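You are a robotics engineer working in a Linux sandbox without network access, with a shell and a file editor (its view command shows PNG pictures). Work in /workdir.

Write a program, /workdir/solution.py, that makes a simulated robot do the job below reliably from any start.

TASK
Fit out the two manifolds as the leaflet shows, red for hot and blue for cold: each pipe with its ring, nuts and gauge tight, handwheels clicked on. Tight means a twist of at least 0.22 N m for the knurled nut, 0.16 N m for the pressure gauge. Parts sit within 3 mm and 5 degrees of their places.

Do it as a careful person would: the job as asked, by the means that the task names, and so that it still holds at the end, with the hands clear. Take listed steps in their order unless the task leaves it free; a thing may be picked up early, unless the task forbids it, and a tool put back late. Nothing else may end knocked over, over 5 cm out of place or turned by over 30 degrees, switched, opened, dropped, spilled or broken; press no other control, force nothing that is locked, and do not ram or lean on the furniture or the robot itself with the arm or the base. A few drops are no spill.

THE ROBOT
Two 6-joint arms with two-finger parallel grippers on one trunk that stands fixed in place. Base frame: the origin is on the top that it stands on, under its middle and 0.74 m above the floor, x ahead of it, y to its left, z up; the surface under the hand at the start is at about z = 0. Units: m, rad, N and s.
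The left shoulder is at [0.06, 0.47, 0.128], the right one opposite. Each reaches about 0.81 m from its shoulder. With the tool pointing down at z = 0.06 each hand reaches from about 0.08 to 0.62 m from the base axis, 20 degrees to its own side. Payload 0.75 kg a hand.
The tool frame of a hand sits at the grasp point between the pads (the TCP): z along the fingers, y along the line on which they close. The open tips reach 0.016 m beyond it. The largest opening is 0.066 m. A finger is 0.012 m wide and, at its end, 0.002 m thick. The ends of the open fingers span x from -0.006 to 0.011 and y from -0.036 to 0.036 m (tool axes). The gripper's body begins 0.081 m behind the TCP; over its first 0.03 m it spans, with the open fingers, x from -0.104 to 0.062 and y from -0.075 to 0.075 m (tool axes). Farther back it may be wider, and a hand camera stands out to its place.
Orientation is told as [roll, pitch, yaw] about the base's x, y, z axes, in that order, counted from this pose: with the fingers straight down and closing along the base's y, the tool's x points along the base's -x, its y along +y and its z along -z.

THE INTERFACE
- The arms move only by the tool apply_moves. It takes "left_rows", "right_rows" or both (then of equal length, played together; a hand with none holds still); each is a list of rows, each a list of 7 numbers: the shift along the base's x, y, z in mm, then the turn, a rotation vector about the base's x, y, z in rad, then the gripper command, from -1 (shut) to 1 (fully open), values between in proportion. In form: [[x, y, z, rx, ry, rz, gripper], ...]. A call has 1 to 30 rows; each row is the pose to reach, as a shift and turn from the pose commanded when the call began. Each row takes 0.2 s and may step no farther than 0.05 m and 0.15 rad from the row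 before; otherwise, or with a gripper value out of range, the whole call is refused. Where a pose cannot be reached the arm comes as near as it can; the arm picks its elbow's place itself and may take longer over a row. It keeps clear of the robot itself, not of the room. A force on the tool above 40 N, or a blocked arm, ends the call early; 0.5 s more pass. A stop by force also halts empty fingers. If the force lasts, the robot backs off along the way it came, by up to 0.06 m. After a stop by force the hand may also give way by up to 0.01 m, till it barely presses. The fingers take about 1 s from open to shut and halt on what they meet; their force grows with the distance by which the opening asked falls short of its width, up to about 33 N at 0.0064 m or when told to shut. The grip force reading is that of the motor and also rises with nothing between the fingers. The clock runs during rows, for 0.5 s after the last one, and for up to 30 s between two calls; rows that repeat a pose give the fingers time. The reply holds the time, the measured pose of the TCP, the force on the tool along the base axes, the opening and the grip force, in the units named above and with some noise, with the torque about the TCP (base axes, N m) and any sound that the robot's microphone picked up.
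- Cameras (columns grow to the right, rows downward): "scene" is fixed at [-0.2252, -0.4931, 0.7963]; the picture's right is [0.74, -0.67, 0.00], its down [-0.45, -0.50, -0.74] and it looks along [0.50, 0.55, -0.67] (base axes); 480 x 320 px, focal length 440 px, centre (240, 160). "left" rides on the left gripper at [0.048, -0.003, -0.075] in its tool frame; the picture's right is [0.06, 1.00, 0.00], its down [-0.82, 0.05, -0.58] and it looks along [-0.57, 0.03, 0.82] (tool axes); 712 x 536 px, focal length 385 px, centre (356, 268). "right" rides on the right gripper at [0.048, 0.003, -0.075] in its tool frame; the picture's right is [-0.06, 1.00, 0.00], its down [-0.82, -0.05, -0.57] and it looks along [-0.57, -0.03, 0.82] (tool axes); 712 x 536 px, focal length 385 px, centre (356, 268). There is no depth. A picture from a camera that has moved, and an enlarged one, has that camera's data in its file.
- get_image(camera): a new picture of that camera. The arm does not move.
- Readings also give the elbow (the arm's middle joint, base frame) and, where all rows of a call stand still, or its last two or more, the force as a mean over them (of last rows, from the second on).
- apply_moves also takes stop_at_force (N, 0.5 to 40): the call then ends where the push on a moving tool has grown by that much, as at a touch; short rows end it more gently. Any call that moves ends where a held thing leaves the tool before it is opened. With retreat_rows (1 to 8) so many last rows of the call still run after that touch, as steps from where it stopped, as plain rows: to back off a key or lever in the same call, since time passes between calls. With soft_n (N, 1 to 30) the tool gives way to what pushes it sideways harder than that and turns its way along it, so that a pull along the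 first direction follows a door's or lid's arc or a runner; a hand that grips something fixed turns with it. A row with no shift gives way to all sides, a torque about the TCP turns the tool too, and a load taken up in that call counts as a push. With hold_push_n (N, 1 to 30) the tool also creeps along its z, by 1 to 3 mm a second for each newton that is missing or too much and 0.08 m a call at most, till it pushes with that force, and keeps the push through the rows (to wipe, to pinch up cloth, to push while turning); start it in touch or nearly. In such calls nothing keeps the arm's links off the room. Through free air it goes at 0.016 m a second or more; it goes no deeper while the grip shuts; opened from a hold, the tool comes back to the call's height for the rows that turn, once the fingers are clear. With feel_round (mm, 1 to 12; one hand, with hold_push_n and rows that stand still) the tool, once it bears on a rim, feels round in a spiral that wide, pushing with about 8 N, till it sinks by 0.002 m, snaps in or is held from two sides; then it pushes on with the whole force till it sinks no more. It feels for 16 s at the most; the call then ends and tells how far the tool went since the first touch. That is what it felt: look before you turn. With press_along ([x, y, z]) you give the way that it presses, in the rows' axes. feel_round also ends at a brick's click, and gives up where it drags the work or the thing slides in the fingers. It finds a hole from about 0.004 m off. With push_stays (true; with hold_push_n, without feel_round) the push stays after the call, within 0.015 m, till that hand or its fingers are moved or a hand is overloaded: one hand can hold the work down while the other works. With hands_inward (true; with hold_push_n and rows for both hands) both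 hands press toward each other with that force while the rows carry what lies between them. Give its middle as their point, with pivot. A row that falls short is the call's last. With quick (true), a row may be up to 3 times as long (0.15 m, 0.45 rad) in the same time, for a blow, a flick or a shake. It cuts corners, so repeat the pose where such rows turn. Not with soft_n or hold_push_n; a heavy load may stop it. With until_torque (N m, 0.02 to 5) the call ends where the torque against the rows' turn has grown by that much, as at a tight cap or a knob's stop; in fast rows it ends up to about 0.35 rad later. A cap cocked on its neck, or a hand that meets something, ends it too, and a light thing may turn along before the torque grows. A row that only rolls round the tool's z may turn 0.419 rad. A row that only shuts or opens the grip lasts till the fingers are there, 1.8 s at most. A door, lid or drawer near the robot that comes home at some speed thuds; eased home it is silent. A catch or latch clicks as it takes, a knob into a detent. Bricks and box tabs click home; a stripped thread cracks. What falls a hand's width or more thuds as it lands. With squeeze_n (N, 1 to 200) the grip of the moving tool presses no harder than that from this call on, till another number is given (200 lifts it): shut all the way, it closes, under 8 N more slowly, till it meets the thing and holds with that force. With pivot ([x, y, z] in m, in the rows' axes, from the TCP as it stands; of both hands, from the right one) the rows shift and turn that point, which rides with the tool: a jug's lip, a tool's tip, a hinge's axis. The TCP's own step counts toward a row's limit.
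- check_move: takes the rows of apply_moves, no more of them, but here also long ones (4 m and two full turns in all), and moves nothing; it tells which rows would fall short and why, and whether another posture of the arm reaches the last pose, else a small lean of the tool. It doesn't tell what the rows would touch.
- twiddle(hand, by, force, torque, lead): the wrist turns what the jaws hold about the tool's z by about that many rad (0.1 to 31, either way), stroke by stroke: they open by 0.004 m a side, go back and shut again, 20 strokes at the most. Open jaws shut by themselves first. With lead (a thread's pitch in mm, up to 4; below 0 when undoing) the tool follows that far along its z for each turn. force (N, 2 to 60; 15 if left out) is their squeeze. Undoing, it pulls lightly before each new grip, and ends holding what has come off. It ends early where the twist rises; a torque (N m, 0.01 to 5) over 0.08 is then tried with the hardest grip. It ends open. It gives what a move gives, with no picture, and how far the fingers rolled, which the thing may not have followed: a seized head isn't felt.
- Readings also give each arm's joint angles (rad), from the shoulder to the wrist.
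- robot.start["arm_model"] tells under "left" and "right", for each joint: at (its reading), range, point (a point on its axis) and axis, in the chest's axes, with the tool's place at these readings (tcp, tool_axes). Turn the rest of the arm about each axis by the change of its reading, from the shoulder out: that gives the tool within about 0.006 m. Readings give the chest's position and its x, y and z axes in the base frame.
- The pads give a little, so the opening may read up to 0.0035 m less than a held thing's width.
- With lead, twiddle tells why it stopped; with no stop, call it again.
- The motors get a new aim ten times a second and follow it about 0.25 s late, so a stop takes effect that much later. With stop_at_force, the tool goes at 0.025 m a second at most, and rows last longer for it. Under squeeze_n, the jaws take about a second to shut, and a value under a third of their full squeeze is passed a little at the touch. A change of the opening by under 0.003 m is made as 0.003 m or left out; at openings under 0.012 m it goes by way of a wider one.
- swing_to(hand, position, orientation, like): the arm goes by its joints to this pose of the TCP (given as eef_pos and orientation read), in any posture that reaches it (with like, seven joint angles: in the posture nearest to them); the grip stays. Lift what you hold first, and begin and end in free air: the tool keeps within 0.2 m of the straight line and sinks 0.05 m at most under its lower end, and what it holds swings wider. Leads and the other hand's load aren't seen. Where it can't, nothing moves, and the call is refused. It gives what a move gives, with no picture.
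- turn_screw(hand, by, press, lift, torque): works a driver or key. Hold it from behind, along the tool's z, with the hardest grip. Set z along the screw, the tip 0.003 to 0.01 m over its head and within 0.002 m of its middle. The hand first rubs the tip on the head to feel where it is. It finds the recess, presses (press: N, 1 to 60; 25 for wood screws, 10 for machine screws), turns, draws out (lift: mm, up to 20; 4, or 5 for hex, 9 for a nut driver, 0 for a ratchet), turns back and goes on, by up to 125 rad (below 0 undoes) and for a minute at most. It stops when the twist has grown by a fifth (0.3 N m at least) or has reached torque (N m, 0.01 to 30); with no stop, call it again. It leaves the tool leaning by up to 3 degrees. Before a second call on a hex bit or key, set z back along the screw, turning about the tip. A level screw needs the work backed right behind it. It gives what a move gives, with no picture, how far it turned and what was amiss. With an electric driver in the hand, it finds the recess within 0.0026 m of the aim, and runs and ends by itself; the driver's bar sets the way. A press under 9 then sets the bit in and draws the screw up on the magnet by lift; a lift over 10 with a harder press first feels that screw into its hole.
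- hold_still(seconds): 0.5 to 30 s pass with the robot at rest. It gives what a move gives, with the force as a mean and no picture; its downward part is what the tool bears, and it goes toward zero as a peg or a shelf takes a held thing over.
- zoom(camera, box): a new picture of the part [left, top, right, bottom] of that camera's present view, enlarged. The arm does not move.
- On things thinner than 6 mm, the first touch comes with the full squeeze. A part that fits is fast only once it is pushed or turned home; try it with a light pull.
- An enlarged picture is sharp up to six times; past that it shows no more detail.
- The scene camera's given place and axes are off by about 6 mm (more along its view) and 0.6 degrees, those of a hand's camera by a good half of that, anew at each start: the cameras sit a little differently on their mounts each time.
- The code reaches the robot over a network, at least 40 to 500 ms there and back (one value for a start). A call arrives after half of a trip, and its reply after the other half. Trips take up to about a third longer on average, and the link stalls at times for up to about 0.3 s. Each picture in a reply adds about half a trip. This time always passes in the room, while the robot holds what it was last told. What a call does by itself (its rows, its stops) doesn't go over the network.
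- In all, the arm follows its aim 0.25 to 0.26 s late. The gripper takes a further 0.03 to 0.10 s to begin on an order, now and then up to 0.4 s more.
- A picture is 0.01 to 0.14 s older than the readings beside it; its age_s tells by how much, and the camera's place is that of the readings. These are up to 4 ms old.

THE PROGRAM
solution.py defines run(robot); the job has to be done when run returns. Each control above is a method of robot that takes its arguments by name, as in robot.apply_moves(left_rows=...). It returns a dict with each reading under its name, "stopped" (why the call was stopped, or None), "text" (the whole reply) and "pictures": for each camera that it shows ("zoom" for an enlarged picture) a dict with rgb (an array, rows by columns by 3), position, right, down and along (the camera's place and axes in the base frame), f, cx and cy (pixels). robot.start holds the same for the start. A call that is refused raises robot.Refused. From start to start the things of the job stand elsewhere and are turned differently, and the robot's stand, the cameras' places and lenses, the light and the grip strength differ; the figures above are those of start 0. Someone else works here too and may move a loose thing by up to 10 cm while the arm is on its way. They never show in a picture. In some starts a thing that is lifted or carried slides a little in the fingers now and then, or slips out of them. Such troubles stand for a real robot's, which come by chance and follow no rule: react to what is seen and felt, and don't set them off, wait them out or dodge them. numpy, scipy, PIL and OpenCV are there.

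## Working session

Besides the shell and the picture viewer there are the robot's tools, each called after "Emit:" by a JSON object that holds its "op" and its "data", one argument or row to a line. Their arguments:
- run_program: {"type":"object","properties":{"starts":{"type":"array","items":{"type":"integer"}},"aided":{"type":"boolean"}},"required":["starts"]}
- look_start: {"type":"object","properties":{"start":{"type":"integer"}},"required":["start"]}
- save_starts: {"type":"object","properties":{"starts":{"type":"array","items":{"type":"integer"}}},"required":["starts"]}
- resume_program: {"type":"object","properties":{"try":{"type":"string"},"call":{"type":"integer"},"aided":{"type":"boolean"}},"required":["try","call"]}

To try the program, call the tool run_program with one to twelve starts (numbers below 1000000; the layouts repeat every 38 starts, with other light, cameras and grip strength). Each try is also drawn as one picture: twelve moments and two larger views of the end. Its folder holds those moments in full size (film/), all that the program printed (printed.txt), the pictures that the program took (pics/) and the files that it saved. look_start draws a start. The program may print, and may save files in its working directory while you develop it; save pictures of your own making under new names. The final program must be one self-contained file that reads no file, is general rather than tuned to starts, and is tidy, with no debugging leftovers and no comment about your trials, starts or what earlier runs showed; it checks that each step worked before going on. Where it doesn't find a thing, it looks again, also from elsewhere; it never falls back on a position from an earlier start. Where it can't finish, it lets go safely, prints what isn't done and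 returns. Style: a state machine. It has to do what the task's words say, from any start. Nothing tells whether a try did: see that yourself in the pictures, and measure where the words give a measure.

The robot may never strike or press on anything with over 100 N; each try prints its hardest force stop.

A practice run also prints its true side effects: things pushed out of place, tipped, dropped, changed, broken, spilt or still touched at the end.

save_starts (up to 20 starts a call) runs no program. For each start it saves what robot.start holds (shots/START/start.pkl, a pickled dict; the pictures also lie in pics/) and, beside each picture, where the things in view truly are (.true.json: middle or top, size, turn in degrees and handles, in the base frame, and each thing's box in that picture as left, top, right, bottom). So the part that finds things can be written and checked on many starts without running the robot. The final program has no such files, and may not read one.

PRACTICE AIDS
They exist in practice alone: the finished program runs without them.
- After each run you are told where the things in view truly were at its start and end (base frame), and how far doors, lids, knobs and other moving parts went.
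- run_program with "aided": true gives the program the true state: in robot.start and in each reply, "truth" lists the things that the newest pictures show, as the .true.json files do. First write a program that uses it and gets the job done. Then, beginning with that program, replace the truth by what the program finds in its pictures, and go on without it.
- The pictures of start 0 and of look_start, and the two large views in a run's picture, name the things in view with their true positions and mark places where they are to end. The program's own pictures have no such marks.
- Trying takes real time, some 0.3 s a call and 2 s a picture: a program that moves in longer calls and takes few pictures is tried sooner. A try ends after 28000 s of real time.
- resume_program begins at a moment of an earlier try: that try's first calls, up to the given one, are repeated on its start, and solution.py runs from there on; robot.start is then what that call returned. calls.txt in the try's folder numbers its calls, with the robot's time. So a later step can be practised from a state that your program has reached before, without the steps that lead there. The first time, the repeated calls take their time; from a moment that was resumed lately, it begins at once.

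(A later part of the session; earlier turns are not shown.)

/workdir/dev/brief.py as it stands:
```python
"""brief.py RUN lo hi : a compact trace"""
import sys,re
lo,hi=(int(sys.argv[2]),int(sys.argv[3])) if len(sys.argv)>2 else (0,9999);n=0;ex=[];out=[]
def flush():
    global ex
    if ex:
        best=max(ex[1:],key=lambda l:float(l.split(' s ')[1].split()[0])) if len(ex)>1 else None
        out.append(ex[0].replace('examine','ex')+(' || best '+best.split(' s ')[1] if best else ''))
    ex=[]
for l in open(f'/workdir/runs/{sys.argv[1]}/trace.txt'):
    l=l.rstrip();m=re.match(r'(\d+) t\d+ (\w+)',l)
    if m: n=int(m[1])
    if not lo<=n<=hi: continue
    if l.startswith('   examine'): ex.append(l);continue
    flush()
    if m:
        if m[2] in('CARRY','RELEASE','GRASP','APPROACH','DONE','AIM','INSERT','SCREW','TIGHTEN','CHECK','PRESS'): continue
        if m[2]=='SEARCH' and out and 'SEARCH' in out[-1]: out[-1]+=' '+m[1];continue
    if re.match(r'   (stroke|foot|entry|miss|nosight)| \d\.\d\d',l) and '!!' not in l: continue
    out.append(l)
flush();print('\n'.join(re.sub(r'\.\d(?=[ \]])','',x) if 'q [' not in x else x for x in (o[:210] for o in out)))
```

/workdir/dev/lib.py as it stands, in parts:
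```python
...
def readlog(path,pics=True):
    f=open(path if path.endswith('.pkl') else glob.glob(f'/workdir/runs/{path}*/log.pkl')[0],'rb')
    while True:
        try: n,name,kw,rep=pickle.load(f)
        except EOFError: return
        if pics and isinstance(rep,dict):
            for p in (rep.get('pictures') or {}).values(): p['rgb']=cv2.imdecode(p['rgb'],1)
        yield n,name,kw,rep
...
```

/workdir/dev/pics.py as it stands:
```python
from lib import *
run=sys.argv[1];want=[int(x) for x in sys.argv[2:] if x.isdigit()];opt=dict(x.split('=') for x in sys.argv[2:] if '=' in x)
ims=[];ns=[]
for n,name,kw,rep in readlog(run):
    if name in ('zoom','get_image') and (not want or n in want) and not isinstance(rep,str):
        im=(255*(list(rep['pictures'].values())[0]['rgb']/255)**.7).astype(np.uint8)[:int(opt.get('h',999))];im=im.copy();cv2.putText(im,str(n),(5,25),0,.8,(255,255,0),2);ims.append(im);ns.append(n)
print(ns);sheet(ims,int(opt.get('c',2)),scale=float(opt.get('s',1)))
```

Emit:
{"op": "run_program", "data": {
  "starts": [68,17,18,55,56,57,58,59,64,65],
  "aided": true
}}

```text
start 68: the program ran to its end; ended at 1772 s after 775 calls; force stops 0; side effects: none; picture: runs/037_start68/film.png
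truly, at the start (base frame, m): pipe stub middle [0.265, 0.365, 0.044], turned -90.0 degrees; pipe stub middle [0.385, 0.365, 0.044], turned -90.0 degrees; copper ring middle [0.549, 0.37, 0.005], turned 155.0 degrees; pipe stub middle [0.445, 0.365, 0.044], turned -90.0 degrees; copper ring middle [0.49, 0.294, 0.005], turned -157.0 degrees; pipe stub middle [0.325, 0.365, 0.044], turned -90.0 degrees; copper ring middle [0.466, 0.245, 0.005], turned -159.0 degrees; knurled nut middle [0.171, 0.108, 0.013], turned -123.0 degrees; knurled nut middle [0.355, -0.061, 0.013], turned -91.0 degrees; knurled nut middle [0.415, -0.102, 0.013], turned 112.0 degrees; knurled nut middle [0.132, -0.216, 0.013], turned -167.0 degrees; valve handwheel middle [0.132, -0.124, 0.01], turned 60.0 degrees; valve handwheel middle [0.456, 0.026, 0.01], turned 123.0 degrees; pressure gauge middle [0.439, 0.134, 0.019], turned 169.0 degrees; neutral bar middle [0.225, -0.465, 0.012], turned 0.0 degrees; subpanel cover middle [0.403, -0.41, 0.016], turned -180.0 degrees
truly, at the end (base frame, m): pipe stub middle [0.361, 0.105, 0.1], turned -119.0 degrees; pipe stub middle [0.361, 0.17, 0.1], turned -136.0 degrees; pipe stub middle [0.269, 0.105, 0.1], turned -134.0 degrees; pipe stub middle [0.269, 0.17, 0.1], turned -135.0 degrees; knurled nut middle [0.361, 0.105, 0.082], turned 86.0 degrees; knurled nut middle [0.361, 0.17, 0.082], turned -145.0 degrees; knurled nut middle [0.415, -0.102, 0.013], turned 112.0 degrees; knurled nut middle [0.269, 0.105, 0.082], turned -54.0 degrees; valve handwheel middle [0.361, 0.24, 0.09], turned 84.0 degrees; valve handwheel middle [0.269, 0.24, 0.09], turned 107.0 degrees; pressure gauge middle [0.269, 0.025, 0.087], turned -155.0 degrees;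 subpanel cover middle [0.403, -0.41, 0.016], turned -180.0 degrees; neutral bar middle [0.225, -0.465, 0.012], turned 0.0 degrees; breaker schedule card middle [0.622, -0.355, 0.059], turned -90.0 degrees; leaflet middle [0.654, -0.68, 0.133], turned -90.0 degrees
Not done: ring on the cold manifold
Not done: nut on the cold manifold
t 1772.3 calls 775 left 0 undone 2 199:carry>set_down|207:approach>search|240:choose>search|476:tighten:it is not tight|603:insert:the part did not go in|607:aim>carry|675:approach>search|699:carry>set_down

start 17: the program ran to its end; ended at 1008 s after 624 calls; force stops 0; side effects: none; picture: runs/037_start17/film.png
truly, at the start (base frame, m): pipe stub middle [0.265, 0.365, 0.044], turned -90.0 degrees; copper ring middle [0.496, 0.235, 0.005], turned -150.0 degrees; pipe stub middle [0.385, 0.365, 0.044], turned -90.0 degrees; pipe stub middle [0.445, 0.365, 0.044], turned -90.0 degrees; copper ring middle [0.51, 0.305, 0.005], turned -138.0 degrees; pipe stub middle [0.325, 0.365, 0.044], turned -90.0 degrees; knurled nut middle [0.426, -0.182, 0.013], turned -2.0 degrees; knurled nut middle [0.485, 0.115, 0.013], turned -173.0 degrees; knurled nut middle [0.144, 0.231, 0.013], turned 28.0 degrees; knurled nut middle [0.167, -0.013, 0.013], turned -95.0 degrees; valve handwheel middle [0.353, -0.205, 0.01], turned 163.0 degrees; valve handwheel middle [0.484, 0.052, 0.01], turned 117.0 degrees; pressure gauge middle [0.174, -0.114, 0.019], turned -94.0 degrees; neutral bar middle [0.225, -0.465, 0.012], turned 0.0 degrees; cable entry middle [0.225, -0.36, 0.017], turned -90.0 degrees; subpanel cover middle [0.403, -0.41, 0.016], turned -180.0 degrees
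truly, at the end (base frame, m): pipe stub middle [0.362, 0.17, 0.1], turned -120.0 degrees; pipe stub middle [0.361, 0.105, 0.1], turned -121.0 degrees; pipe stub middle [0.269, 0.105, 0.1], turned -131.0 degrees; pipe stub middle [0.269, 0.17, 0.1], turned -131.0 degrees; knurled nut middle [0.269, 0.17, 0.082], turned 127.0 degrees; knurled nut middle [0.269, 0.105, 0.082], turned 14.0 degrees; knurled nut middle [0.361, 0.105, 0.082], turned -47.0 degrees; knurled nut middle [0.361, 0.17, 0.082], turned -115.0 degrees; valve handwheel middle [0.361, 0.24, 0.09], turned -143.0 degrees; valve handwheel middle [0.269, 0.24, 0.09], turned 87.0 degrees; pressure gauge middle [0.269, 0.025, 0.087], turned 14.0 degrees; subpanel cover middle [0.403, -0.41, 0.016], turned -180.0 degrees; neutral bar middle [0.225, -0.465, 0.012], turned 0.0 degrees; cable entry middle [0.225, -0.36, 0.017], turned -90.0 degrees; cable entry middle [0.225, -0.29, 0.017], turned -90.0 degrees; breaker schedule card middle [0.622, -0.355, 0.059], turned -90.0 degrees
t 1008.1 calls 624 left 0 undone 0 204:aim:: the held thing left the tool; the comman|416:carry>set_down|494:carry>set_down

start 18: the program ran to its end; ended at 1558 s after 640 calls; force stops 0; side effects: none; picture: runs/037_start18/film.png
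truly, at the start (base frame, m): pipe stub middle [0.265, 0.365, 0.044], turned -90.0 degrees; copper ring middle [0.285, 0.561, 0.005], turned -132.0 degrees; pipe stub middle [0.385, 0.365, 0.044], turned -90.0 degrees; copper ring middle [0.084, 0.319, 0.005], turned 11.0 degrees; pipe stub middle [0.445, 0.365, 0.044], turned -90.0 degrees; copper ring middle [0.489, 0.312, 0.005], turned -128.0 degrees; pipe stub middle [0.325, 0.365, 0.044], turned -90.0 degrees; copper ring middle [0.35, 0.449, 0.005], turned -76.0 degrees; knurled nut middle [0.122, 0.041, 0.013], turned -78.0 degrees; knurled nut middle [0.497, -0.215, 0.013], turned -143.0 degrees; knurled nut middle [0.476, 0.218, 0.013], turned -117.0 degrees; knurled nut middle [0.099, -0.047, 0.013], turned -176.0 degrees; valve handwheel middle [0.223, -0.044, 0.01], turned 68.0 degrees; valve handwheel middle [0.185, 0.171, 0.01], turned -26.0 degrees; pressure gauge middle [0.292, -0.219, 0.019], turned 126.0 degrees; subpanel cover middle [0.403, -0.41, 0.016], turned -180.0 degrees
truly, at the end (base frame, m): pipe stub middle [0.361, 0.105, 0.1], turned -105.0 degrees; pipe stub middle [0.361, 0.17, 0.1], turned -135.0 degrees; pipe stub middle [0.269, 0.105, 0.1], turned -135.0 degrees; pipe stub middle [0.269, 0.17, 0.1], turned -132.0 degrees; knurled nut middle [0.361, 0.17, 0.082], turned 126.0 degrees; knurled nut middle [0.269, 0.17, 0.082], turned -128.0 degrees; knurled nut middle [0.361, 0.105, 0.082], turned 177.0 degrees; knurled nut middle [0.269, 0.105, 0.082], turned -17.0 degrees; valve handwheel middle [0.361, 0.24, 0.09], turned -51.0 degrees; valve handwheel middle [0.269, 0.24, 0.09], turned -164.0 degrees; pressure gauge middle [0.194, -0.246, 0.019], turned 88.0 degrees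; subpanel cover middle [0.403, -0.41, 0.016], turned -180.0 degrees; neutral bar middle [0.225, -0.465, 0.012], turned 0.0 degrees; cable entry middle [0.225, -0.36, 0.017], turned -90.0 degrees; cable entry middle [0.225, -0.29, 0.017], turned -90.0 degrees; breaker schedule card middle [0.622, -0.355, 0.059], turned -90.0 degrees
Not done: gauge on the cold manifold
t 1557.9 calls 640 left 0 undone 1 410:carry>set_down|548:aim:: the held thing left the tool; the comman|559:approach>search|567:approach>search|575:approach>search

start 55: the program ran to its end; ended at 1168 s after 594 calls; force stops 0; side effects: none; picture: runs/037_start55/film.png
truly, at the start (base frame, m): pipe stub middle [0.265, 0.365, 0.044], turned -90.0 degrees; copper ring middle [0.496, 0.235, 0.005], turned -150.0 degrees; pipe stub middle [0.385, 0.365, 0.044], turned -90.0 degrees; copper ring middle [0.188, 0.332, 0.005], turned 73.0 degrees; pipe stub middle [0.445, 0.365, 0.044], turned -90.0 degrees; copper ring middle [0.51, 0.305, 0.005], turned -138.0 degrees; pipe stub middle [0.325, 0.365, 0.044], turned -90.0 degrees; copper ring middle [0.5, 0.171, 0.005], turned -110.0 degrees; knurled nut middle [0.426, -0.182, 0.013], turned -2.0 degrees; knurled nut middle [0.485, 0.115, 0.013], turned -173.0 degrees; knurled nut middle [0.144, 0.231, 0.013], turned 28.0 degrees; knurled nut middle [0.167, -0.013, 0.013], turned -95.0 degrees; valve handwheel middle [0.353, -0.205, 0.01], turned 163.0 degrees; valve handwheel middle [0.484, 0.052, 0.01], turned 117.0 degrees; pressure gauge middle [0.174, -0.114, 0.019], turned -94.0 degrees; subpanel cover middle [0.403, -0.41, 0.016], turned -180.0 degrees
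truly, at the end (base frame, m): pipe stub middle [0.361, 0.105, 0.1], turned -105.0 degrees; pipe stub middle [0.361, 0.17, 0.1], turned -134.0 degrees; pipe stub middle [0.269, 0.105, 0.1], turned -135.0 degrees; pipe stub middle [0.269, 0.17, 0.1], turned -135.0 degrees; knurled nut middle [0.269, 0.17, 0.082], turned 156.0 degrees; knurled nut middle [0.269, 0.105, 0.082], turned 0.0 degrees; knurled nut middle [0.361, 0.105, 0.082], turned 112.0 degrees; knurled nut middle [0.361, 0.17, 0.082], turned -73.0 degrees; valve handwheel middle [0.361, 0.24, 0.09], turned -143.0 degrees; valve handwheel middle [0.269, 0.24, 0.09], turned 102.0 degrees; pressure gauge middle [0.269, 0.025, 0.087], turned -174.0 degrees; subpanel cover middle [0.403, -0.41, 0.016], turned -180.0 degrees; cable entry middle [0.225, -0.29, 0.017], turned -90.0 degrees; breaker schedule card middle [0.622, -0.355, 0.059], turned -90.0 degrees
t 1167.5 calls 594 left 0 undone 0 395:carry>set_down|470:carry>set_down|532:approach>search

start 56: the program ran to its end; ended at 968 s after 595 calls; force stops 0; side effects: none; picture: runs/037_start56/film.png
truly, at the start (base frame, m): pipe stub middle [0.265, 0.365, 0.044], turned -90.0 degrees; copper ring middle [0.285, 0.561, 0.005], turned -132.0 degrees; pipe stub middle [0.385, 0.365, 0.044], turned -90.0 degrees; copper ring middle [0.084, 0.319, 0.005], turned 11.0 degrees; pipe stub middle [0.445, 0.365, 0.044], turned -90.0 degrees; copper ring middle [0.489, 0.312, 0.005], turned -128.0 degrees; pipe stub middle [0.325, 0.365, 0.044], turned -90.0 degrees; copper ring middle [0.35, 0.449, 0.005], turned -76.0 degrees; knurled nut middle [0.122, 0.041, 0.013], turned -78.0 degrees; knurled nut middle [0.497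, -0.215, 0.013], turned -143.0 degrees; knurled nut middle [0.476, 0.218, 0.013], turned -117.0 degrees; knurled nut middle [0.099, -0.047, 0.013], turned -176.0 degrees; valve handwheel middle [0.223, -0.044, 0.01], turned 68.0 degrees; valve handwheel middle [0.185, 0.171, 0.01], turned -26.0 degrees; pressure gauge middle [0.292, -0.219, 0.019], turned 126.0 degrees; subpanel cover middle [0.403, -0.41, 0.016], turned -180.0 degrees
truly, at the end (base frame, m): pipe stub middle [0.361, 0.105, 0.1], turned -105.0 degrees; pipe stub middle [0.361, 0.17, 0.1], turned -135.0 degrees; pipe stub middle [0.269, 0.105, 0.1], turned -135.0 degrees; pipe stub middle [0.269, 0.17, 0.1], turned -134.0 degrees; knurled nut middle [0.361, 0.17, 0.082], turned -176.0 degrees; knurled nut middle [0.269, 0.17, 0.082], turned -143.0 degrees; knurled nut middle [0.361, 0.105, 0.082], turned -29.0 degrees; knurled nut middle [0.269, 0.105, 0.082], turned 41.0 degrees; valve handwheel middle [0.361, 0.24, 0.09], turned -48.0 degrees; valve handwheel middle [0.269, 0.24, 0.09], turned -165.0 degrees; pressure gauge middle [0.269, 0.025, 0.087], turned -137.0 degrees; subpanel cover middle [0.403, -0.41, 0.016], turned -180.0 degrees; cable entry middle [0.225, -0.29, 0.017], turned -90.0 degrees; breaker schedule card middle [0.622, -0.355, 0.059], turned -90.0 degrees; leaflet middle [0.654, -0.68, 0.133], turned -90.0 degrees; leaflet middle [0.643, 0.2, 0.133], turned -90.0 degrees
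t 967.6 calls 595 left 0 undone 0 406:carry>set_down

start 57: the program ran to its end; ended at 1168 s after 685 calls; force stops 0; side effects: none; picture: runs/037_start57/film.png
truly, at the start (base frame, m): pipe stub middle [0.265, 0.315, 0.044], turned -90.0 degrees; copper ring middle [0.124, 0.323, 0.005], turned 81.0 degrees; pipe stub middle [0.385, 0.315, 0.044], turned -90.0 degrees; copper ring middle [0.194, 0.294, 0.005], turned 40.0 degrees; pipe stub middle [0.445, 0.315, 0.044], turned -90.0 degrees; copper ring middle [0.471, 0.182, 0.005], turned -133.0 degrees; pipe stub middle [0.325, 0.315, 0.044], turned -90.0 degrees; copper ring middle [0.433, 0.39, 0.005], turned -107.0 degrees; knurled nut middle [0.177, -0.006, 0.013], turned 109.0 degrees; knurled nut middle [0.292, -0.134, 0.013], turned 9.0 degrees; knurled nut middle [0.496, -0.001, 0.013], turned -160.0 degrees; knurled nut middle [0.403, -0.096, 0.013], turned 168.0 degrees; valve handwheel middle [0.31, -0.207, 0.01], turned 72.0 degrees; valve handwheel middle [0.542, -0.234, 0.01], turned 23.0 degrees; pressure gauge middle [0.199, -0.13, 0.019], turned -105.0 degrees; cable entry middle [0.225, -0.34, 0.017], turned -90.0 degrees
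truly, at the end (base frame, m): pipe stub middle [0.361, 0.12, 0.1], turned -120.0 degrees; pipe stub middle [0.361, 0.055, 0.1], turned -120.0 degrees; pipe stub middle [0.269, 0.12, 0.1], turned -133.0 degrees; pipe stub middle [0.269, 0.055, 0.1], turned -120.0 degrees; knurled nut middle [0.361, 0.055, 0.082], turned 161.0 degrees; knurled nut middle [0.269, 0.055, 0.082], turned 63.0 degrees; knurled nut middle [0.361, 0.12, 0.082], turned 133.0 degrees; knurled nut middle [0.269, 0.12, 0.082], turned -85.0 degrees; valve handwheel middle [0.361, 0.19, 0.09], turned -141.0 degrees; valve handwheel middle [0.269, 0.19, 0.09], turned -32.0 degrees; pressure gauge middle [0.269, -0.025, 0.087], turned -54.0 degrees; cable entry middle [0.225, -0.41, 0.017], turned -90.0 degrees; subpanel cover middle [0.403, -0.46, 0.016], turned -180.0 degrees; cable entry middle [0.225, -0.34, 0.017], turned -90.0 degrees; neutral bar middle [0.225, -0.515, 0.012], turned 0.0 degrees; breaker schedule card middle [0.622, -0.405, 0.059], turned -90.0 degrees
t 1167.5 calls 685 left 0 undone 0 195:aim:: the arm was blocked (upper arm on someth|353:carry>set_down|441:carry>set_down|456:aim:: the held thing left the tool; the comman|535:carry>set_down|584:carry>set_down

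start 58: the program ran to its end; ended at 1098 s after 681 calls; force stops 0; side effects: none; picture: runs/037_start58/film.png
truly, at the start (base frame, m): pipe stub middle [0.265, 0.365, 0.044], turned -90.0 degrees; copper ring middle [0.513, 0.138, 0.005], turned -16.0 degrees; pipe stub middle [0.385, 0.365, 0.044], turned -90.0 degrees; copper ring middle [0.174, 0.287, 0.005], turned 70.0 degrees; pipe stub middle [0.445, 0.365, 0.044], turned -90.0 degrees; copper ring middle [0.479, 0.444, 0.005], turned -31.0 degrees; pipe stub middle [0.325, 0.365, 0.044], turned -90.0 degrees; copper ring middle [0.503, 0.266, 0.005], turned 10.0 degrees; knurled nut middle [0.335, -0.072, 0.013], turned 111.0 degrees; knurled nut middle [0.408, -0.089, 0.013], turned -65.0 degrees; knurled nut middle [0.168, -0.201, 0.013], turned -155.0 degrees; knurled nut middle [0.08, 0.048, 0.013], turned 9.0 degrees; valve handwheel middle [0.198, -0.071, 0.01], turned 11.0 degrees; valve handwheel middle [0.585, -0.144, 0.01], turned -118.0 degrees; pressure gauge middle [0.509, -0.067, 0.019], turned 16.0 degrees; subpanel cover middle [0.403, -0.41, 0.016], turned -180.0 degrees
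truly, at the end (base frame, m): pipe stub middle [0.361, 0.17, 0.1], turned -92.0 degrees; pipe stub middle [0.361, 0.105, 0.1], turned -120.0 degrees; pipe stub middle [0.269, 0.105, 0.1], turned -128.0 degrees; pipe stub middle [0.269, 0.17, 0.1], turned -134.0 degrees; knurled nut middle [0.361, 0.105, 0.082], turned -123.0 degrees; knurled nut middle [0.269, 0.105, 0.082], turned 2.0 degrees; knurled nut middle [0.269, 0.17, 0.082], turned -133.0 degrees; knurled nut middle [0.361, 0.17, 0.082], turned 16.0 degrees; valve handwheel middle [0.361, 0.24, 0.09], turned 12.0 degrees; valve handwheel middle [0.269, 0.24, 0.09], turned 42.0 degrees; pressure gauge middle [0.269, 0.025, 0.087], turned 108.0 degrees; subpanel cover middle [0.403, -0.41, 0.016], turned -180.0 degrees; neutral bar middle [0.225, -0.465, 0.012], turned 0.0 degrees; cable entry middle [0.225, -0.36, 0.017], turned -90.0 degrees; cable entry middle [0.225, -0.29, 0.017], turned -90.0 degrees; breaker schedule card middle [0.622, -0.355, 0.059], turned -90.0 degrees
t 1097.5 calls 681 left 0 undone 0 159:aim>carry|179:insert:the part did not go in|183:aim>carry|552:carry>set_down|594:carry>set_down|610:aim:: the held thing left the tool; the comman

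start 59: the program ran to its end; ended at 1175 s after 712 calls; force stops 0; side effects: none; picture: runs/037_start59/film.png
truly, at the start (base frame, m): pipe stub middle [0.265, 0.315, 0.044], turned -90.0 degrees; copper ring middle [0.575, 0.381, 0.005], turned -144.0 degrees; pipe stub middle [0.385, 0.315, 0.044], turned -90.0 degrees; copper ring middle [0.233, 0.373, 0.005], turned 6.0 degrees; pipe stub middle [0.445, 0.315, 0.044], turned -90.0 degrees; copper ring middle [0.446, 0.18, 0.005], turned -61.0 degrees; pipe stub middle [0.325, 0.315, 0.044], turned -90.0 degrees; copper ring middle [0.454, 0.037, 0.005], turned 105.0 degrees; knurled nut middle [0.29, -0.306, 0.013], turned -22.0 degrees; knurled nut middle [0.163, -0.011, 0.013], turned -103.0 degrees; knurled nut middle [0.151, 0.209, 0.013], turned 17.0 degrees; knurled nut middle [0.555, -0.243, 0.013], turned -137.0 degrees; valve handwheel middle [0.209, -0.248, 0.01], turned 148.0 degrees; valve handwheel middle [0.234, -0.141, 0.01], turned 151.0 degrees; pressure gauge middle [0.382, -0.196, 0.019], turned -63.0 degrees; subpanel cover middle [0.403, -0.46, 0.016], turned -180.0 degrees
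truly, at the end (base frame, m): pipe stub middle [0.36, 0.12, 0.1], turned -92.0 degrees; pipe stub middle [0.361, 0.055, 0.1], turned -135.0 degrees; pipe stub middle [0.269, 0.055, 0.1], turned -166.0 degrees; pipe stub middle [0.269, 0.121, 0.1], turned -120.0 degrees; knurled nut middle [0.269, 0.12, 0.082], turned -16.0 degrees; knurled nut middle [0.361, 0.055, 0.082], turned -3.0 degrees; knurled nut middle [0.361, 0.12, 0.082], turned 55.0 degrees; knurled nut middle [0.269, 0.055, 0.082], turned -142.0 degrees; valve handwheel middle [0.361, 0.19, 0.09], turned 67.0 degrees; valve handwheel middle [0.269, 0.19, 0.09], turned 136.0 degrees; pressure gauge middle [0.269, -0.025, 0.087], turned -10.0 degrees; subpanel cover middle [0.403, -0.46, 0.016], turned -180.0 degrees; cable entry middle [0.225, -0.34, 0.017], turned -90.0 degrees; breaker schedule card middle [0.622, -0.405, 0.059], turned -90.0 degrees
t 1175.1 calls 712 left 0 undone 0 90:insert:the part did not go in|352:tighten:it is not tight|392:carry>set_down|406:aim:: the held thing left the tool; the comman|495:carry>set_down|569:carry>set_down|636:carry>set_down

start 64: the program ran to its end; ended at 1585 s after 827 calls; force stops 0; side effects: none; picture: runs/037_start64/film.png
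truly, at the start (base frame, m): pipe stub middle [0.265, 0.315, 0.044], turned -90.0 degrees; copper ring middle [0.48, 0.003, 0.005], turned -70.0 degrees; pipe stub middle [0.385, 0.315, 0.044], turned -90.0 degrees; pipe stub middle [0.445, 0.315, 0.044], turned -90.0 degrees; copper ring middle [0.447, 0.199, 0.005], turned -57.0 degrees; pipe stub middle [0.325, 0.315, 0.044], turned -90.0 degrees; copper ring middle [0.493, 0.43, 0.005], turned 9.0 degrees; knurled nut middle [0.479, -0.092, 0.013], turned -74.0 degrees; knurled nut middle [0.378, -0.155, 0.013], turned -154.0 degrees; knurled nut middle [0.175, -0.086, 0.013], turned 136.0 degrees; knurled nut middle [0.374, -0.254, 0.013], turned 88.0 degrees; valve handwheel middle [0.44, 0.072, 0.01], turned -179.0 degrees; valve handwheel middle [0.04, -0.123, 0.01], turned -150.0 degrees; pressure gauge middle [0.535, -0.181, 0.019], turned 82.0 degrees; leaflet middle [0.63, 0.127, 0.133], turned -94.0 degrees; cable entry middle [0.225, -0.34, 0.017], turned -90.0 degrees
truly, at the end (base frame, m): pipe stub middle [0.361, 0.055, 0.1], turned -137.0 degrees; pipe stub middle [0.361, 0.12, 0.1], turned -120.0 degrees; pipe stub middle [0.269, 0.12, 0.1], turned -133.0 degrees; pipe stub middle [0.269, 0.055, 0.1], turned -120.0 degrees; knurled nut middle [0.269, 0.12, 0.082], turned -135.0 degrees; knurled nut middle [0.361, 0.12, 0.082], turned -30.0 degrees; knurled nut middle [0.361, 0.055, 0.082], turned 68.0 degrees; knurled nut middle [0.269, 0.055, 0.082], turned 138.0 degrees; valve handwheel middle [0.361, 0.19, 0.09], turned 121.0 degrees; valve handwheel middle [0.269, 0.19, 0.09], turned -53.0 degrees; pressure gauge middle [0.269, -0.025, 0.087], turned -74.0 degrees; cable entry middle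 [0.225, -0.41, 0.017], turned -90.0 degrees; subpanel cover middle [0.403, -0.46, 0.016], turned -180.0 degrees; neutral bar middle [0.225, -0.515, 0.012], turned 0.0 degrees; cable entry middle [0.225, -0.34, 0.017], turned -90.0 degrees; breaker schedule card middle [0.623, -0.405, 0.059], turned -90.0 degrees
t 1584.5 calls 827 left 0 undone 0 147:aim>carry|168:insert:the part did not go in|334:tighten:it is not tight|479:carry>set_down|676:carry>set_down|717:carry>set_down|718:set_down:): the held thing left the tool; the comma|731:carry>set_down|749:carry>set_down

start 65: the program ran to its end; ended at 1641 s after 879 calls; force stops 7, the hardest at 45 N; side effects: none; picture: runs/037_start65/film.png
truly, at the start (base frame, m): pipe stub middle [0.265, 0.465, 0.044], turned -90.0 degrees; copper ring middle [0.138, 0.319, 0.005], turned -165.0 degrees; pipe stub middle [0.385, 0.465, 0.044], turned -90.0 degrees; copper ring middle [0.321, 0.42, 0.005], turned -176.0 degrees; pipe stub middle [0.445, 0.465, 0.044], turned -90.0 degrees; pipe stub middle [0.325, 0.465, 0.044], turned -90.0 degrees; copper ring middle [0.461, 0.364, 0.005], turned -76.0 degrees; knurled nut middle [0.3, -0.006, 0.013], turned 123.0 degrees; knurled nut middle [0.499, 0.158, 0.013], turned -28.0 degrees; knurled nut middle [0.481, 0.091, 0.013], turned 3.0 degrees; knurled nut middle [0.577, -0.072, 0.013], turned 49.0 degrees; valve handwheel middle [0.387, -0.047, 0.01], turned -64.0 degrees; valve handwheel middle [0.437, -0.135, 0.01], turned -40.0 degrees; pressure gauge middle [0.221, 0.104, 0.031], turned 97.0 degrees; subpanel cover middle [0.403, -0.31, 0.016], turned -180.0 degrees; cable entry middle [0.225, -0.19, 0.017], turned -90.0 degrees
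truly, at the end (base frame, m): pipe stub middle [0.361, 0.205, 0.1], turned -135.0 degrees; pipe stub middle [0.361, 0.27, 0.1], turned -150.0 degrees; pipe stub middle [0.269, 0.27, 0.1], turned -149.0 degrees; pipe stub middle [0.269, 0.205, 0.1], turned -135.0 degrees; knurled nut middle [0.361, 0.205, 0.082], turned -157.0 degrees; knurled nut middle [0.269, 0.205, 0.082], turned 144.0 degrees; knurled nut middle [0.361, 0.27, 0.082], turned -64.0 degrees; knurled nut middle [0.269, 0.27, 0.082], turned -1.0 degrees; valve handwheel middle [0.361, 0.34, 0.09], turned -64.0 degrees; valve handwheel middle [0.269, 0.34, 0.09], turned -25.0 degrees; pressure gauge middle [0.269, 0.125, 0.087], turned -151.0 degrees; subpanel cover middle [0.403, -0.31, 0.016], turned -180.0 degrees; cable entry middle [0.225, -0.26, 0.017], turned -90.0 degrees; cable entry middle [0.225, -0.19, 0.017], turned -90.0 degrees; leaflet middle [0.654, -0.58, 0.133], turned -90.0 degrees; leaflet middle [0.654, 0.23, 0.133], turned -90.0 degrees
Not done: blue handwheel on the cold manifold
t 1641.0 calls 879 left 0 undone 1 405:carry>set_down|522:press:: the force on the tool passed its limit a|534:press:: the force on the tool passed its limit a|547:press:there was no click|558:press:there was no click|570:press:there was no click|582:press:there was no click|593:press:: the force on the tool passed its limit a|606:press:there was no click|618:press:: the force on the tool passed its limit a|631:press:: the force on the tool passed its limit a|643:press:: the force on the tool passed its limit a|656:press:there wa
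```

```bash
cd /workdir/dev; python brief.py 037_start68 188 260 | cut -c1-170; echo; python brief.py 037_start18 535 640 | cut -c1-170
```

```text
   ex 194 ring s 0.77 moved [-0 -0 -0] T-me [0 -0 0] tilt 0
194 t364 CHOOSE l ring on the cold manifold
   left [445.8 130.4 19.0] tilt 0.20 q [-0.7 0.8 1.0 -0.1 1.5 -0.7] crowd 1.3
   ex 196 gauge s 0.84 moved [0 -1 1] T-me [-0 -0 -1] tilt 0
199 t378 SET_DOWN l
   hold 201 share 0.91 shift [0 0 0] turn 0 T-me [-0 -0 -0] tilt 1
205 t392 CHOOSE l ring on the cold manifold
   left [465.6 105.0 4.5] tilt 0.00 q [-0.7 0.8 1.0 -0.0 1.3 0.6] crowd 1.1
   ex 207 ring s 0.05 moved [-4 1 -0] T-me [62 -51 1] tilt 0 || best 0.11 moved [1 -0 0] T-me [53 -40 -6] tilt 0
207 t396 SEARCH l
   found gauge [476 177 19] lean 0 s 1.00
211 t410 SEARCH l 215 219 223 227 231 235
   found ring [262 288 11] lean 1 s 0.45
240 t522 CHOOSE l ring on the cold manifold
240 t522 SEARCH l 244 248 252 257

541 t915 CHOOSE l gauge on the cold manifold
   left [292.7 -221.7 19.0] tilt 0.80 q [-1.2 1.0 0.7 -0.1 0.6 0.1] crowd 0.1
   ex 543 gauge s 0.75 moved [1 -2 -0] T-me [-0 -0 0] tilt 0
   !! HALT 548 stopped in row 8 (left hand): the held thing left the tool; the commanded pose is now the measured one
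551 t935 SEARCH l
   found gauge [196 -249 19] lean 3 s 0.80
556 t949 CHOOSE r gauge on the cold manifold
   left [196.0 -249.2 19.0] tilt 0.94 q [-1.4 1.0 0.9 0.3 0.3 -0.3] crowd 1.4
   ex 559 gauge s 0.34 moved [1 -4 -0] T-me [-2 4 0] tilt 180 || best 0.33 moved [-3 2 -0] T-me [-2 4 0] tilt 180
559 t965 SEARCH l
   found gauge [197 -248 19] lean 3 s 0.74
564 t988 CHOOSE r gauge on the cold manifold
   left [197.4 -248.9 19.0] tilt 0.94 q [-1.4 1.0 0.9 0.3 0.3 -0.3] crowd 1.4
   ex 567 gauge s 0.46 moved [-0 -1 -0] T-me [-1 0 0] tilt 180 || best 0.47 moved [-1 -3 -0] T-me [-1 1 0] tilt 180
567 t1002 SEARCH l
   found gauge [197 -248 19] lean 3 s 0.61
572 t1025 CHOOSE r gauge on the cold manifold
   left [197.9 -248.6 19.0] tilt 0.94 q [-1.4 1.0 0.9 0.3 0.3 -0.3] crowd 1.4
   ex 575 gauge s 0.45 moved [-0 -1 -0] T-me [-1 0 0] tilt 180 || best 0.47 moved [-1 -4 -0] T-me [-1 0 0] tilt 180
575 t1039 SEARCH l 580 584 588 592 596 600 604 609 614 618 622 626 631 635
639 t1524 SKIP l
639 t1524 CHOOSE l
639 t1524 FINISH l
cpu {'wake': 0, 'find_plate': 1, 'survey': 2, 'search': 492, 'choose': 15, 'approach': 38, 'grasp': 0, 'carry': 1, 'aim': 4, 'insert': 1, 'release': 0, 'check': 2, 'done'
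```

```bash
cd /workdir/dev; cat calls.py; awk '$1>=495 && $1<=540' ../runs/037_start65/trace.txt | head -5; sed -n '/^4[89][0-9] t.* CHOOSE l .* handwheel/,/^535/p' ../runs/037_start65/trace.txt | cut -c1-170 | head -60
```

```text
from lib import *
run=sys.argv[1];lo,hi=(int(sys.argv[2]),int(sys.argv[3])) if len(sys.argv)>3 else (0,9999);only='stops' in sys.argv
for n,name,kw,r in readlog(run,False):
    if not lo<=n<=hi or name=='start': continue
    if isinstance(r,str): print(n,name,'REFUSED',r[:200]);continue
    side='right' if 'right_rows' in kw or kw.get('hand')=='right' or kw.get('camera')=='right' else 'left'
    if name in('get_image','zoom'):
        if not only: print(n,name)
        continue
    t=' / '.join(l for l in r['text'].split('\n') if not l.startswith(('left_','right_','chest','time','left joints','right joints','hardest','stops so')))
    if only and not t: continue
    rows=kw.get(side+'_rows');o={k:v for k,v in kw.items() if 'rows' not in k}
    print(n,name[:5],side[0],len(rows) if rows else '',np.round(rows[-1],1) if rows else '',o or '',np.array(r[side+'_eef_pos'])*1000,'F',r[side+'_wrist_force'],'w',r[side+'_grip_width'],'t',r['time'],t[:400])
497 t980 DONE l 
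497 t980 CHOOSE l blue handwheel on the cold manifold
497 t980 APPROACH l 
499 t987 GRASP l 
502 t993 CARRY l 
497 t980 CHOOSE l blue handwheel on the cold manifold
   left [438.6 -131.4 9.5] tilt 0.80 q [-1.1 1.0 0.9 0.4 0.5 -0.6] crowd 0.3
497 t980 APPROACH l 
   examine 499 blue handwheel s 0.80 moved [2.1 0.5 -0.8] T-me [-1.4 -1.1 1.3] tilt 0
499 t987 GRASP l 
   miss [-0.6 0.6 -0.2] w 0.0429 hold [4.9 -0.0 11.9]
502 t993 CARRY l 
502 t993 AIM l 
   hold 504 share 0.90 shift [-0.3 0.0 -0.0] turn 0.3 T-me [-0.1 0.6 -0.6] tilt 0
   entry [0.0 0.0 0.0] slack [-0.4 -0.2 0.2] tilt 0.80 q5 -0.2
504 t1000 INSERT l 
   foot [0.8 -0.8 0.7] F 19.7
514 t1016 RELEASE l 
516 t1018 PRESS l 
   !! HALT 522 stopped in row 3 (left hand): the force on the tool passed its limit at 41 N (the readings are from after the stop); the commanded pose is now the measured
526 t1036 CHECK l 
   examine 528 blue handwheel s 0.95 moved [-0.3 -0.1 -0.1] T-me [0.3 0.1 -0.4] tilt 0
528 t1039 PRESS l 
   !! HALT 534 stopped in row 3 (left hand): the force on the tool passed its limit at 42 N (the readings are from after the stop); the commanded pose is now the measured
538 t1055 CHECK l 
   examine 540 blue handwheel s 0.95 moved [-0.2 0.0 -0.1] T-me [0.2 -0.0 -0.4] tilt 0
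540 t1059 PRESS l 
   !! HALT 547 there was no click
550 t1076 CHECK l 
   examine 552 blue handwheel s 0.95 moved [-0.2 0.0 -0.1] T-me [0.2 -0.0 -0.4] tilt 0
552 t1079 PRESS l 
   !! HALT 558 there was no click
561 t1094 CHECK l 
   examine 563 blue handwheel s 0.95 moved [-0.1 -0.0 -0.3] T-me [0.1 0.0 -0.2] tilt 0
563 t1097 PRESS l 
   !! HALT 570 there was no click
573 t1114 CHECK l 
   examine 575 blue handwheel s 0.95 moved [-0.2 -0.1 -0.2] T-me [0.2 0.1 -0.3] tilt 0
575 t1117 PRESS l 
   !! HALT 582 there was no click
585 t1134 CHECK l 
   examine 587 blue handwheel s 0.95 moved [-0.2 -0.0 -0.1] T-me [0.2 0.0 -0.4] tilt 0
587 t1137 PRESS l 
   !! HALT 593 stopped in row 3 (left hand): the force on the tool passed its limit at 42 N (the readings are from after the stop); the commanded pose is now the measured
597 t1154 CHECK l 
   examine 599 blue handwheel s 0.94 moved [-0.1 -0.0 -0.3] T-me [0.1 0.0 -0.2] tilt 0
599 t1157 PRESS l 
   !! HALT 606 there was no click
609 t1174 CHECK l 
   examine 611 blue handwheel s 0.93 moved [-0.1 -0.0 -0.2] T-me [0.1 0.0 -0.3] tilt 0
611 t1177 PRESS l 
   !! HALT 618 stopped in row 3 (left hand): the force on the tool passed its limit at 45 N (the readings are from after the stop); the commanded pose is now the measured
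622 t1194 CHECK l 
   examine 624 blue handwheel s 0.94 moved [-0.3 -0.0 0.1] T-me [0.3 0.0 -0.6] tilt 0
624 t1197 PRESS l 
   !! HALT 631 stopped in row 3 (left hand): the force on the tool passed its limit at 41 N (the readings are from after the stop); the commanded pose is now the measured
635 t1215 CHECK l 
   examine 637 blue handwheel s 0.94 moved [-0.1 -0.0 -0.2] T-me [0.1 0.0 -0.3] tilt 0
637 t1218 PRESS l 
   !! HALT 643 stopped in row 3 (left hand): the force on the tool passed its limit at 42 N (the readings are from after the stop); the commanded pose is now the measured
647 t1235 CHECK l 
   examine 649 blue handwheel s 0.95 moved [-0.2 -0.0 -0.2] T-me [0.2 0.0 -0.3] tilt 0
649 t1238 PRESS l 
   !! HALT 656 there was no click
659 t1256 CHECK l 
```

```bash
cd /workdir/dev; python calls.py 037_start65 503 523 | cut -c1-260; python - <<'E'
from lib import *
for n,name,kw,r in readlog('037_start65',False):
    if 505<=n<=523 and isinstance(r,dict) and r.get('truth'):
        print(n,[(t['centre'],t['tilt']) for t in r['truth'] if t['name']=='valve handwheel'])
    if 490<=n<=523 and isinstance(r,dict) and 'snap' in r['text']: print(n,'SNAP')
E
```

```text
503 apply l 30 [-169.2  476.7   86.7    0.     0.     0.3   -1. ]  [264.7 345.1 131.4] F [-2.8, 2.7, 4.7] w 0.0429 t 1000.3 
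504 get_image
505 apply l 2 [-2.3 -0.3 -7.   0.   0.  -0.  -1. ]  [263.2 343.8 127.9] F [-3.6, 4.2, 8.3] w 0.0429 t 1002.7 
506 apply l 2 [ 0.4  0.8 -8.  -0.   0.   0.  -1. ]  [263.4 343.2 120.1] F [-3.8, 3.2, 9.1] w 0.0429 t 1004.0 
507 apply l 2 [ 2.1 -1.2  2.9 -0.  -0.   0.  -1. ]  [264.2 343.  119.8] F [-8.1, 3.0, 4.6] w 0.0429 t 1005.3 
508 apply l 2 [-1.6 -0.1 -1.6  0.   0.  -0.  -1. ]  [263.  342.3 119.1] F [-4.8, 1.8, 5.5] w 0.0429 t 1006.6 
509 apply l 2 [ 3.2 -0.6  4.7 -0.  -0.   0.  -1. ]  [264.6 343.6 118.8] F [-9.6, 7.4, -3.0] w 0.0429 t 1008.0 
510 apply l 2 [-2.9  0.5  1.3 -0.  -0.  -0.  -1. ]  [262.9 342.3 119.6] F [8.4, -5.6, -2.3] w 0.0429 t 1009.5 
511 apply l 2 [ 0.9 -0.5 -4.7  0.   0.  -0.  -1. ]  [264.  341.1 120.1] F [-6.4, 2.4, 6.9] w 0.0429 t 1010.8 
512 apply l 4 [ -2.1   1.3 -10.7   0.    0.    0.   -1. ]  [263.8 342.6 113.2] F [-2.6, 2.9, 8.4] w 0.0429 t 1012.5 
513 apply l 3 [-0.   0.1 -6.  -0.   0.  -0.  -1. ]  [263.6 342.3 107.1] F [-4.5, 1.8, 10.5] w 0.0429 t 1014.0 
514 apply l 3 [ 0.1  0.2 -5.   0.  -0.   0.  -1. ]  [264.4 342.1 103.9] F [-10.3, 5.5, 19.7] w 0.0429 t 1015.6 
515 apply l 1 [ 2.1 -2.5  8.5 -0.  -0.  -0.  -1. ]  [264.4 342.1 104. ] F [2.4, 1.4, -4.0] w 0.0429 t 1016.7 
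516 apply l 1 [0.  0.  0.  0.  0.  0.  0.7]  [264.4 342.  104. ] F [0.1, 0.4, 0.1] w 0.0569 t 1018.4 
517 apply l 5 [-0.  -0.3 27.7 -0.  -0.  -0.   0.7]  [263.8 341.9 128.6] F [0.8, 2.0, -6.9] w 0.0569 t 1020.5 
518 apply l 1 [ 0.  0.  0.  0.  0.  0. -1.] {'squeeze_n': 200} [263.6 341.6 128.9] F [3.4, 0.7, -7.4] w 0.0 t 1022.2 
519 apply l 8 [ 9.  -4.8 -7.1  0.3  0.7  0.2 -1. ]  [271.5 336.9 124.5] F [-11.7, 4.4, -5.8] w 0.0 t 1024.7 
520 apply l 4 [ -3.3   2.  -16.9   0.    0.   -0.   -1. ]  [271.7 336.9 115.8] F [2.8, -0.2, 24.4] w 0.0 t 1026.5 
521 apply l 3 [ 0.2  0.4 -2.5  0.  -0.   0.  -1. ]  [271.7 336.9 115.7] F [-3.1, 1.6, 27.4] w 0.0 t 1028.0 
522 apply l 3 [ 0.2  0.3 -2.5 -0.   0.   0.  -1. ]  [271.2 337.1 115.2] F [-3.4, 2.0, 3.7] w 0.0 t 1029.9 heard: snap / stopped in row 3 (left hand): the force on the tool passed its limit at 41 N (the readings are from after the stop); the commanded pose is n
523 apply l 1 [ 0.  0.  0.  0.  0.  0. -1.]  [271.1 336.9 115.3] F [-2.9, 0.9, 0.8] w 0.0 t 1031.0 
496 SNAP
505 [([0.361, 0.34, 0.09], 0), ([0.268, 0.342, 0.114], 0)]
506 [([0.361, 0.34, 0.09], 0), ([0.268, 0.341, 0.107], 0)]
507 [([0.361, 0.34, 0.09], 0), ([0.269, 0.341, 0.106], 0)]
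508 [([0.361, 0.34, 0.09], 0), ([0.268, 0.34, 0.106], 1)]
509 [([0.361, 0.34, 0.09], 0), ([0.269, 0.341, 0.105], 1)]
510 [([0.361, 0.34, 0.09], 0), ([0.268, 0.34, 0.106], 0)]
511 [([0.361, 0.34, 0.09], 0), ([0.269, 0.339, 0.107], 0)]
512 [([0.361, 0.34, 0.09], 0), ([0.269, 0.34, 0.1], 0)]
513 [([0.361, 0.34, 0.09], 0), ([0.269, 0.34, 0.094], 0)]
514 [([0.361, 0.34, 0.09], 0), ([0.269, 0.34, 0.091], 0)]
515 [([0.361, 0.34, 0.09], 0), ([0.269, 0.34, 0.091], 0)]
516 [([0.361, 0.34, 0.09], 0), ([0.269, 0.34, 0.091], 0)]
517 [([0.361, 0.34, 0.09], 0), ([0.269, 0.34, 0.091], 0)]
518 [([0.361, 0.34, 0.09], 0), ([0.269, 0.34, 0.091], 0)]
519 [([0.361, 0.34, 0.09], 0), ([0.269, 0.34, 0.091], 0)]
520 [([0.361, 0.34, 0.09], 0), ([0.269, 0.34, 0.09], 0)]
521 [([0.361, 0.34, 0.09], 0), ([0.269, 0.34, 0.09], 1)]
522 [([0.361, 0.34, 0.09], 0), ([0.269, 0.34, 0.09], 0)]
522 SNAP
523 [([0.361, 0.34, 0.09], 0), ([0.269, 0.34, 0.09], 0)]
```

```bash
cd /workdir/dev; python - <<'E'
from lib import *
last=None
for n,name,kw,r in readlog('037_start68',False):
    if 190<=n<=260 and isinstance(r,dict) and r.get('truth'):
        s=[(t['centre'],t['tilt']) for t in r['truth'] if t['name']=='copper ring' and t['centre'][2]<.05]
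        if s!=last: print(n,name,s);last=s
E
python pics.py 037_start68 207 209 211 213 215 217 c=3 s=0.65
```

```text
190 apply_moves [([0.458, 0.109, 0.005], 0)]
197 apply_moves [([0.517, 0.061, 0.005], 0)]
[207, 209, 211, 213, 215, 217]
```

View /workdir/v/a.png

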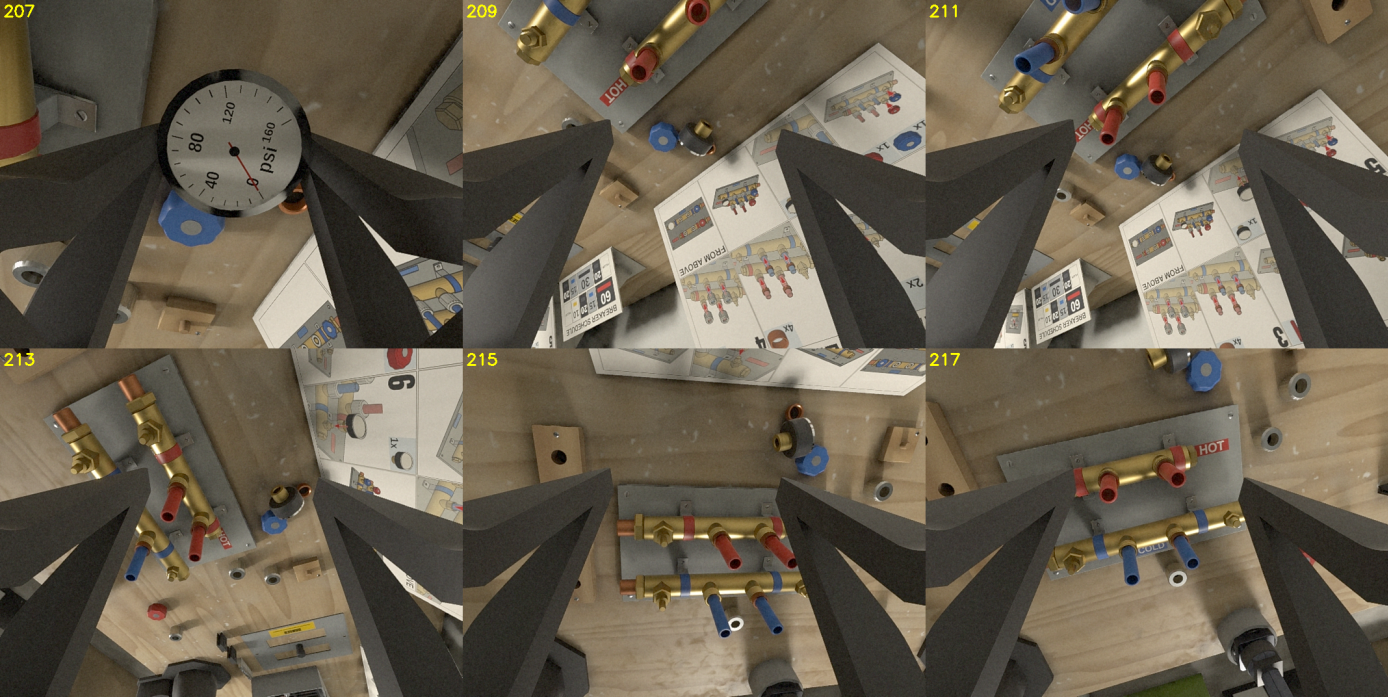

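```bash
cd /workdir/dev; python calls.py 037_start68 203 208 | cut -c1-200; python pics.py 037_start18 553 559 567 575 c=2 s=0.8
```

```text
203 apply l 4 [ 0.2 -0.4 -9.1  0.  -0.  -0.  -1. ]  [472.8 181.1  36.9] F [6.9, -7.9, 12.0] w 0.0483 t 388.1 
204 apply l 1 [ 1.3 -2.2 15.4 -0.  -0.   0.  -1. ]  [472.9 181.   36.7] F [9.3, -8.8, 1.3] w 0.0483 t 389.1 
205 apply l 1 [0. 0. 0. 0. 0. 0. 1.]  [472.8 181.   36.8] F [5.3, -4.6, 1.1] w 0.0645 t 391.5 
206 apply l 15 [-12.3 -70.2  20.4  -0.2  -0.    0.3   0.1]  [460.  113.2  61.7] F [-11.9, 11.2, -3.1] w 0.0483 t 395.9 
207 get_image
208 apply l 13 [-75.8  39.  225.6  -0.   -0.    0.5   1. ]  [391.6 146.7 284.3] F [-7.2, 7.9, -10.6] w 0.0659 t 406.6 
[559, 567, 575]
```

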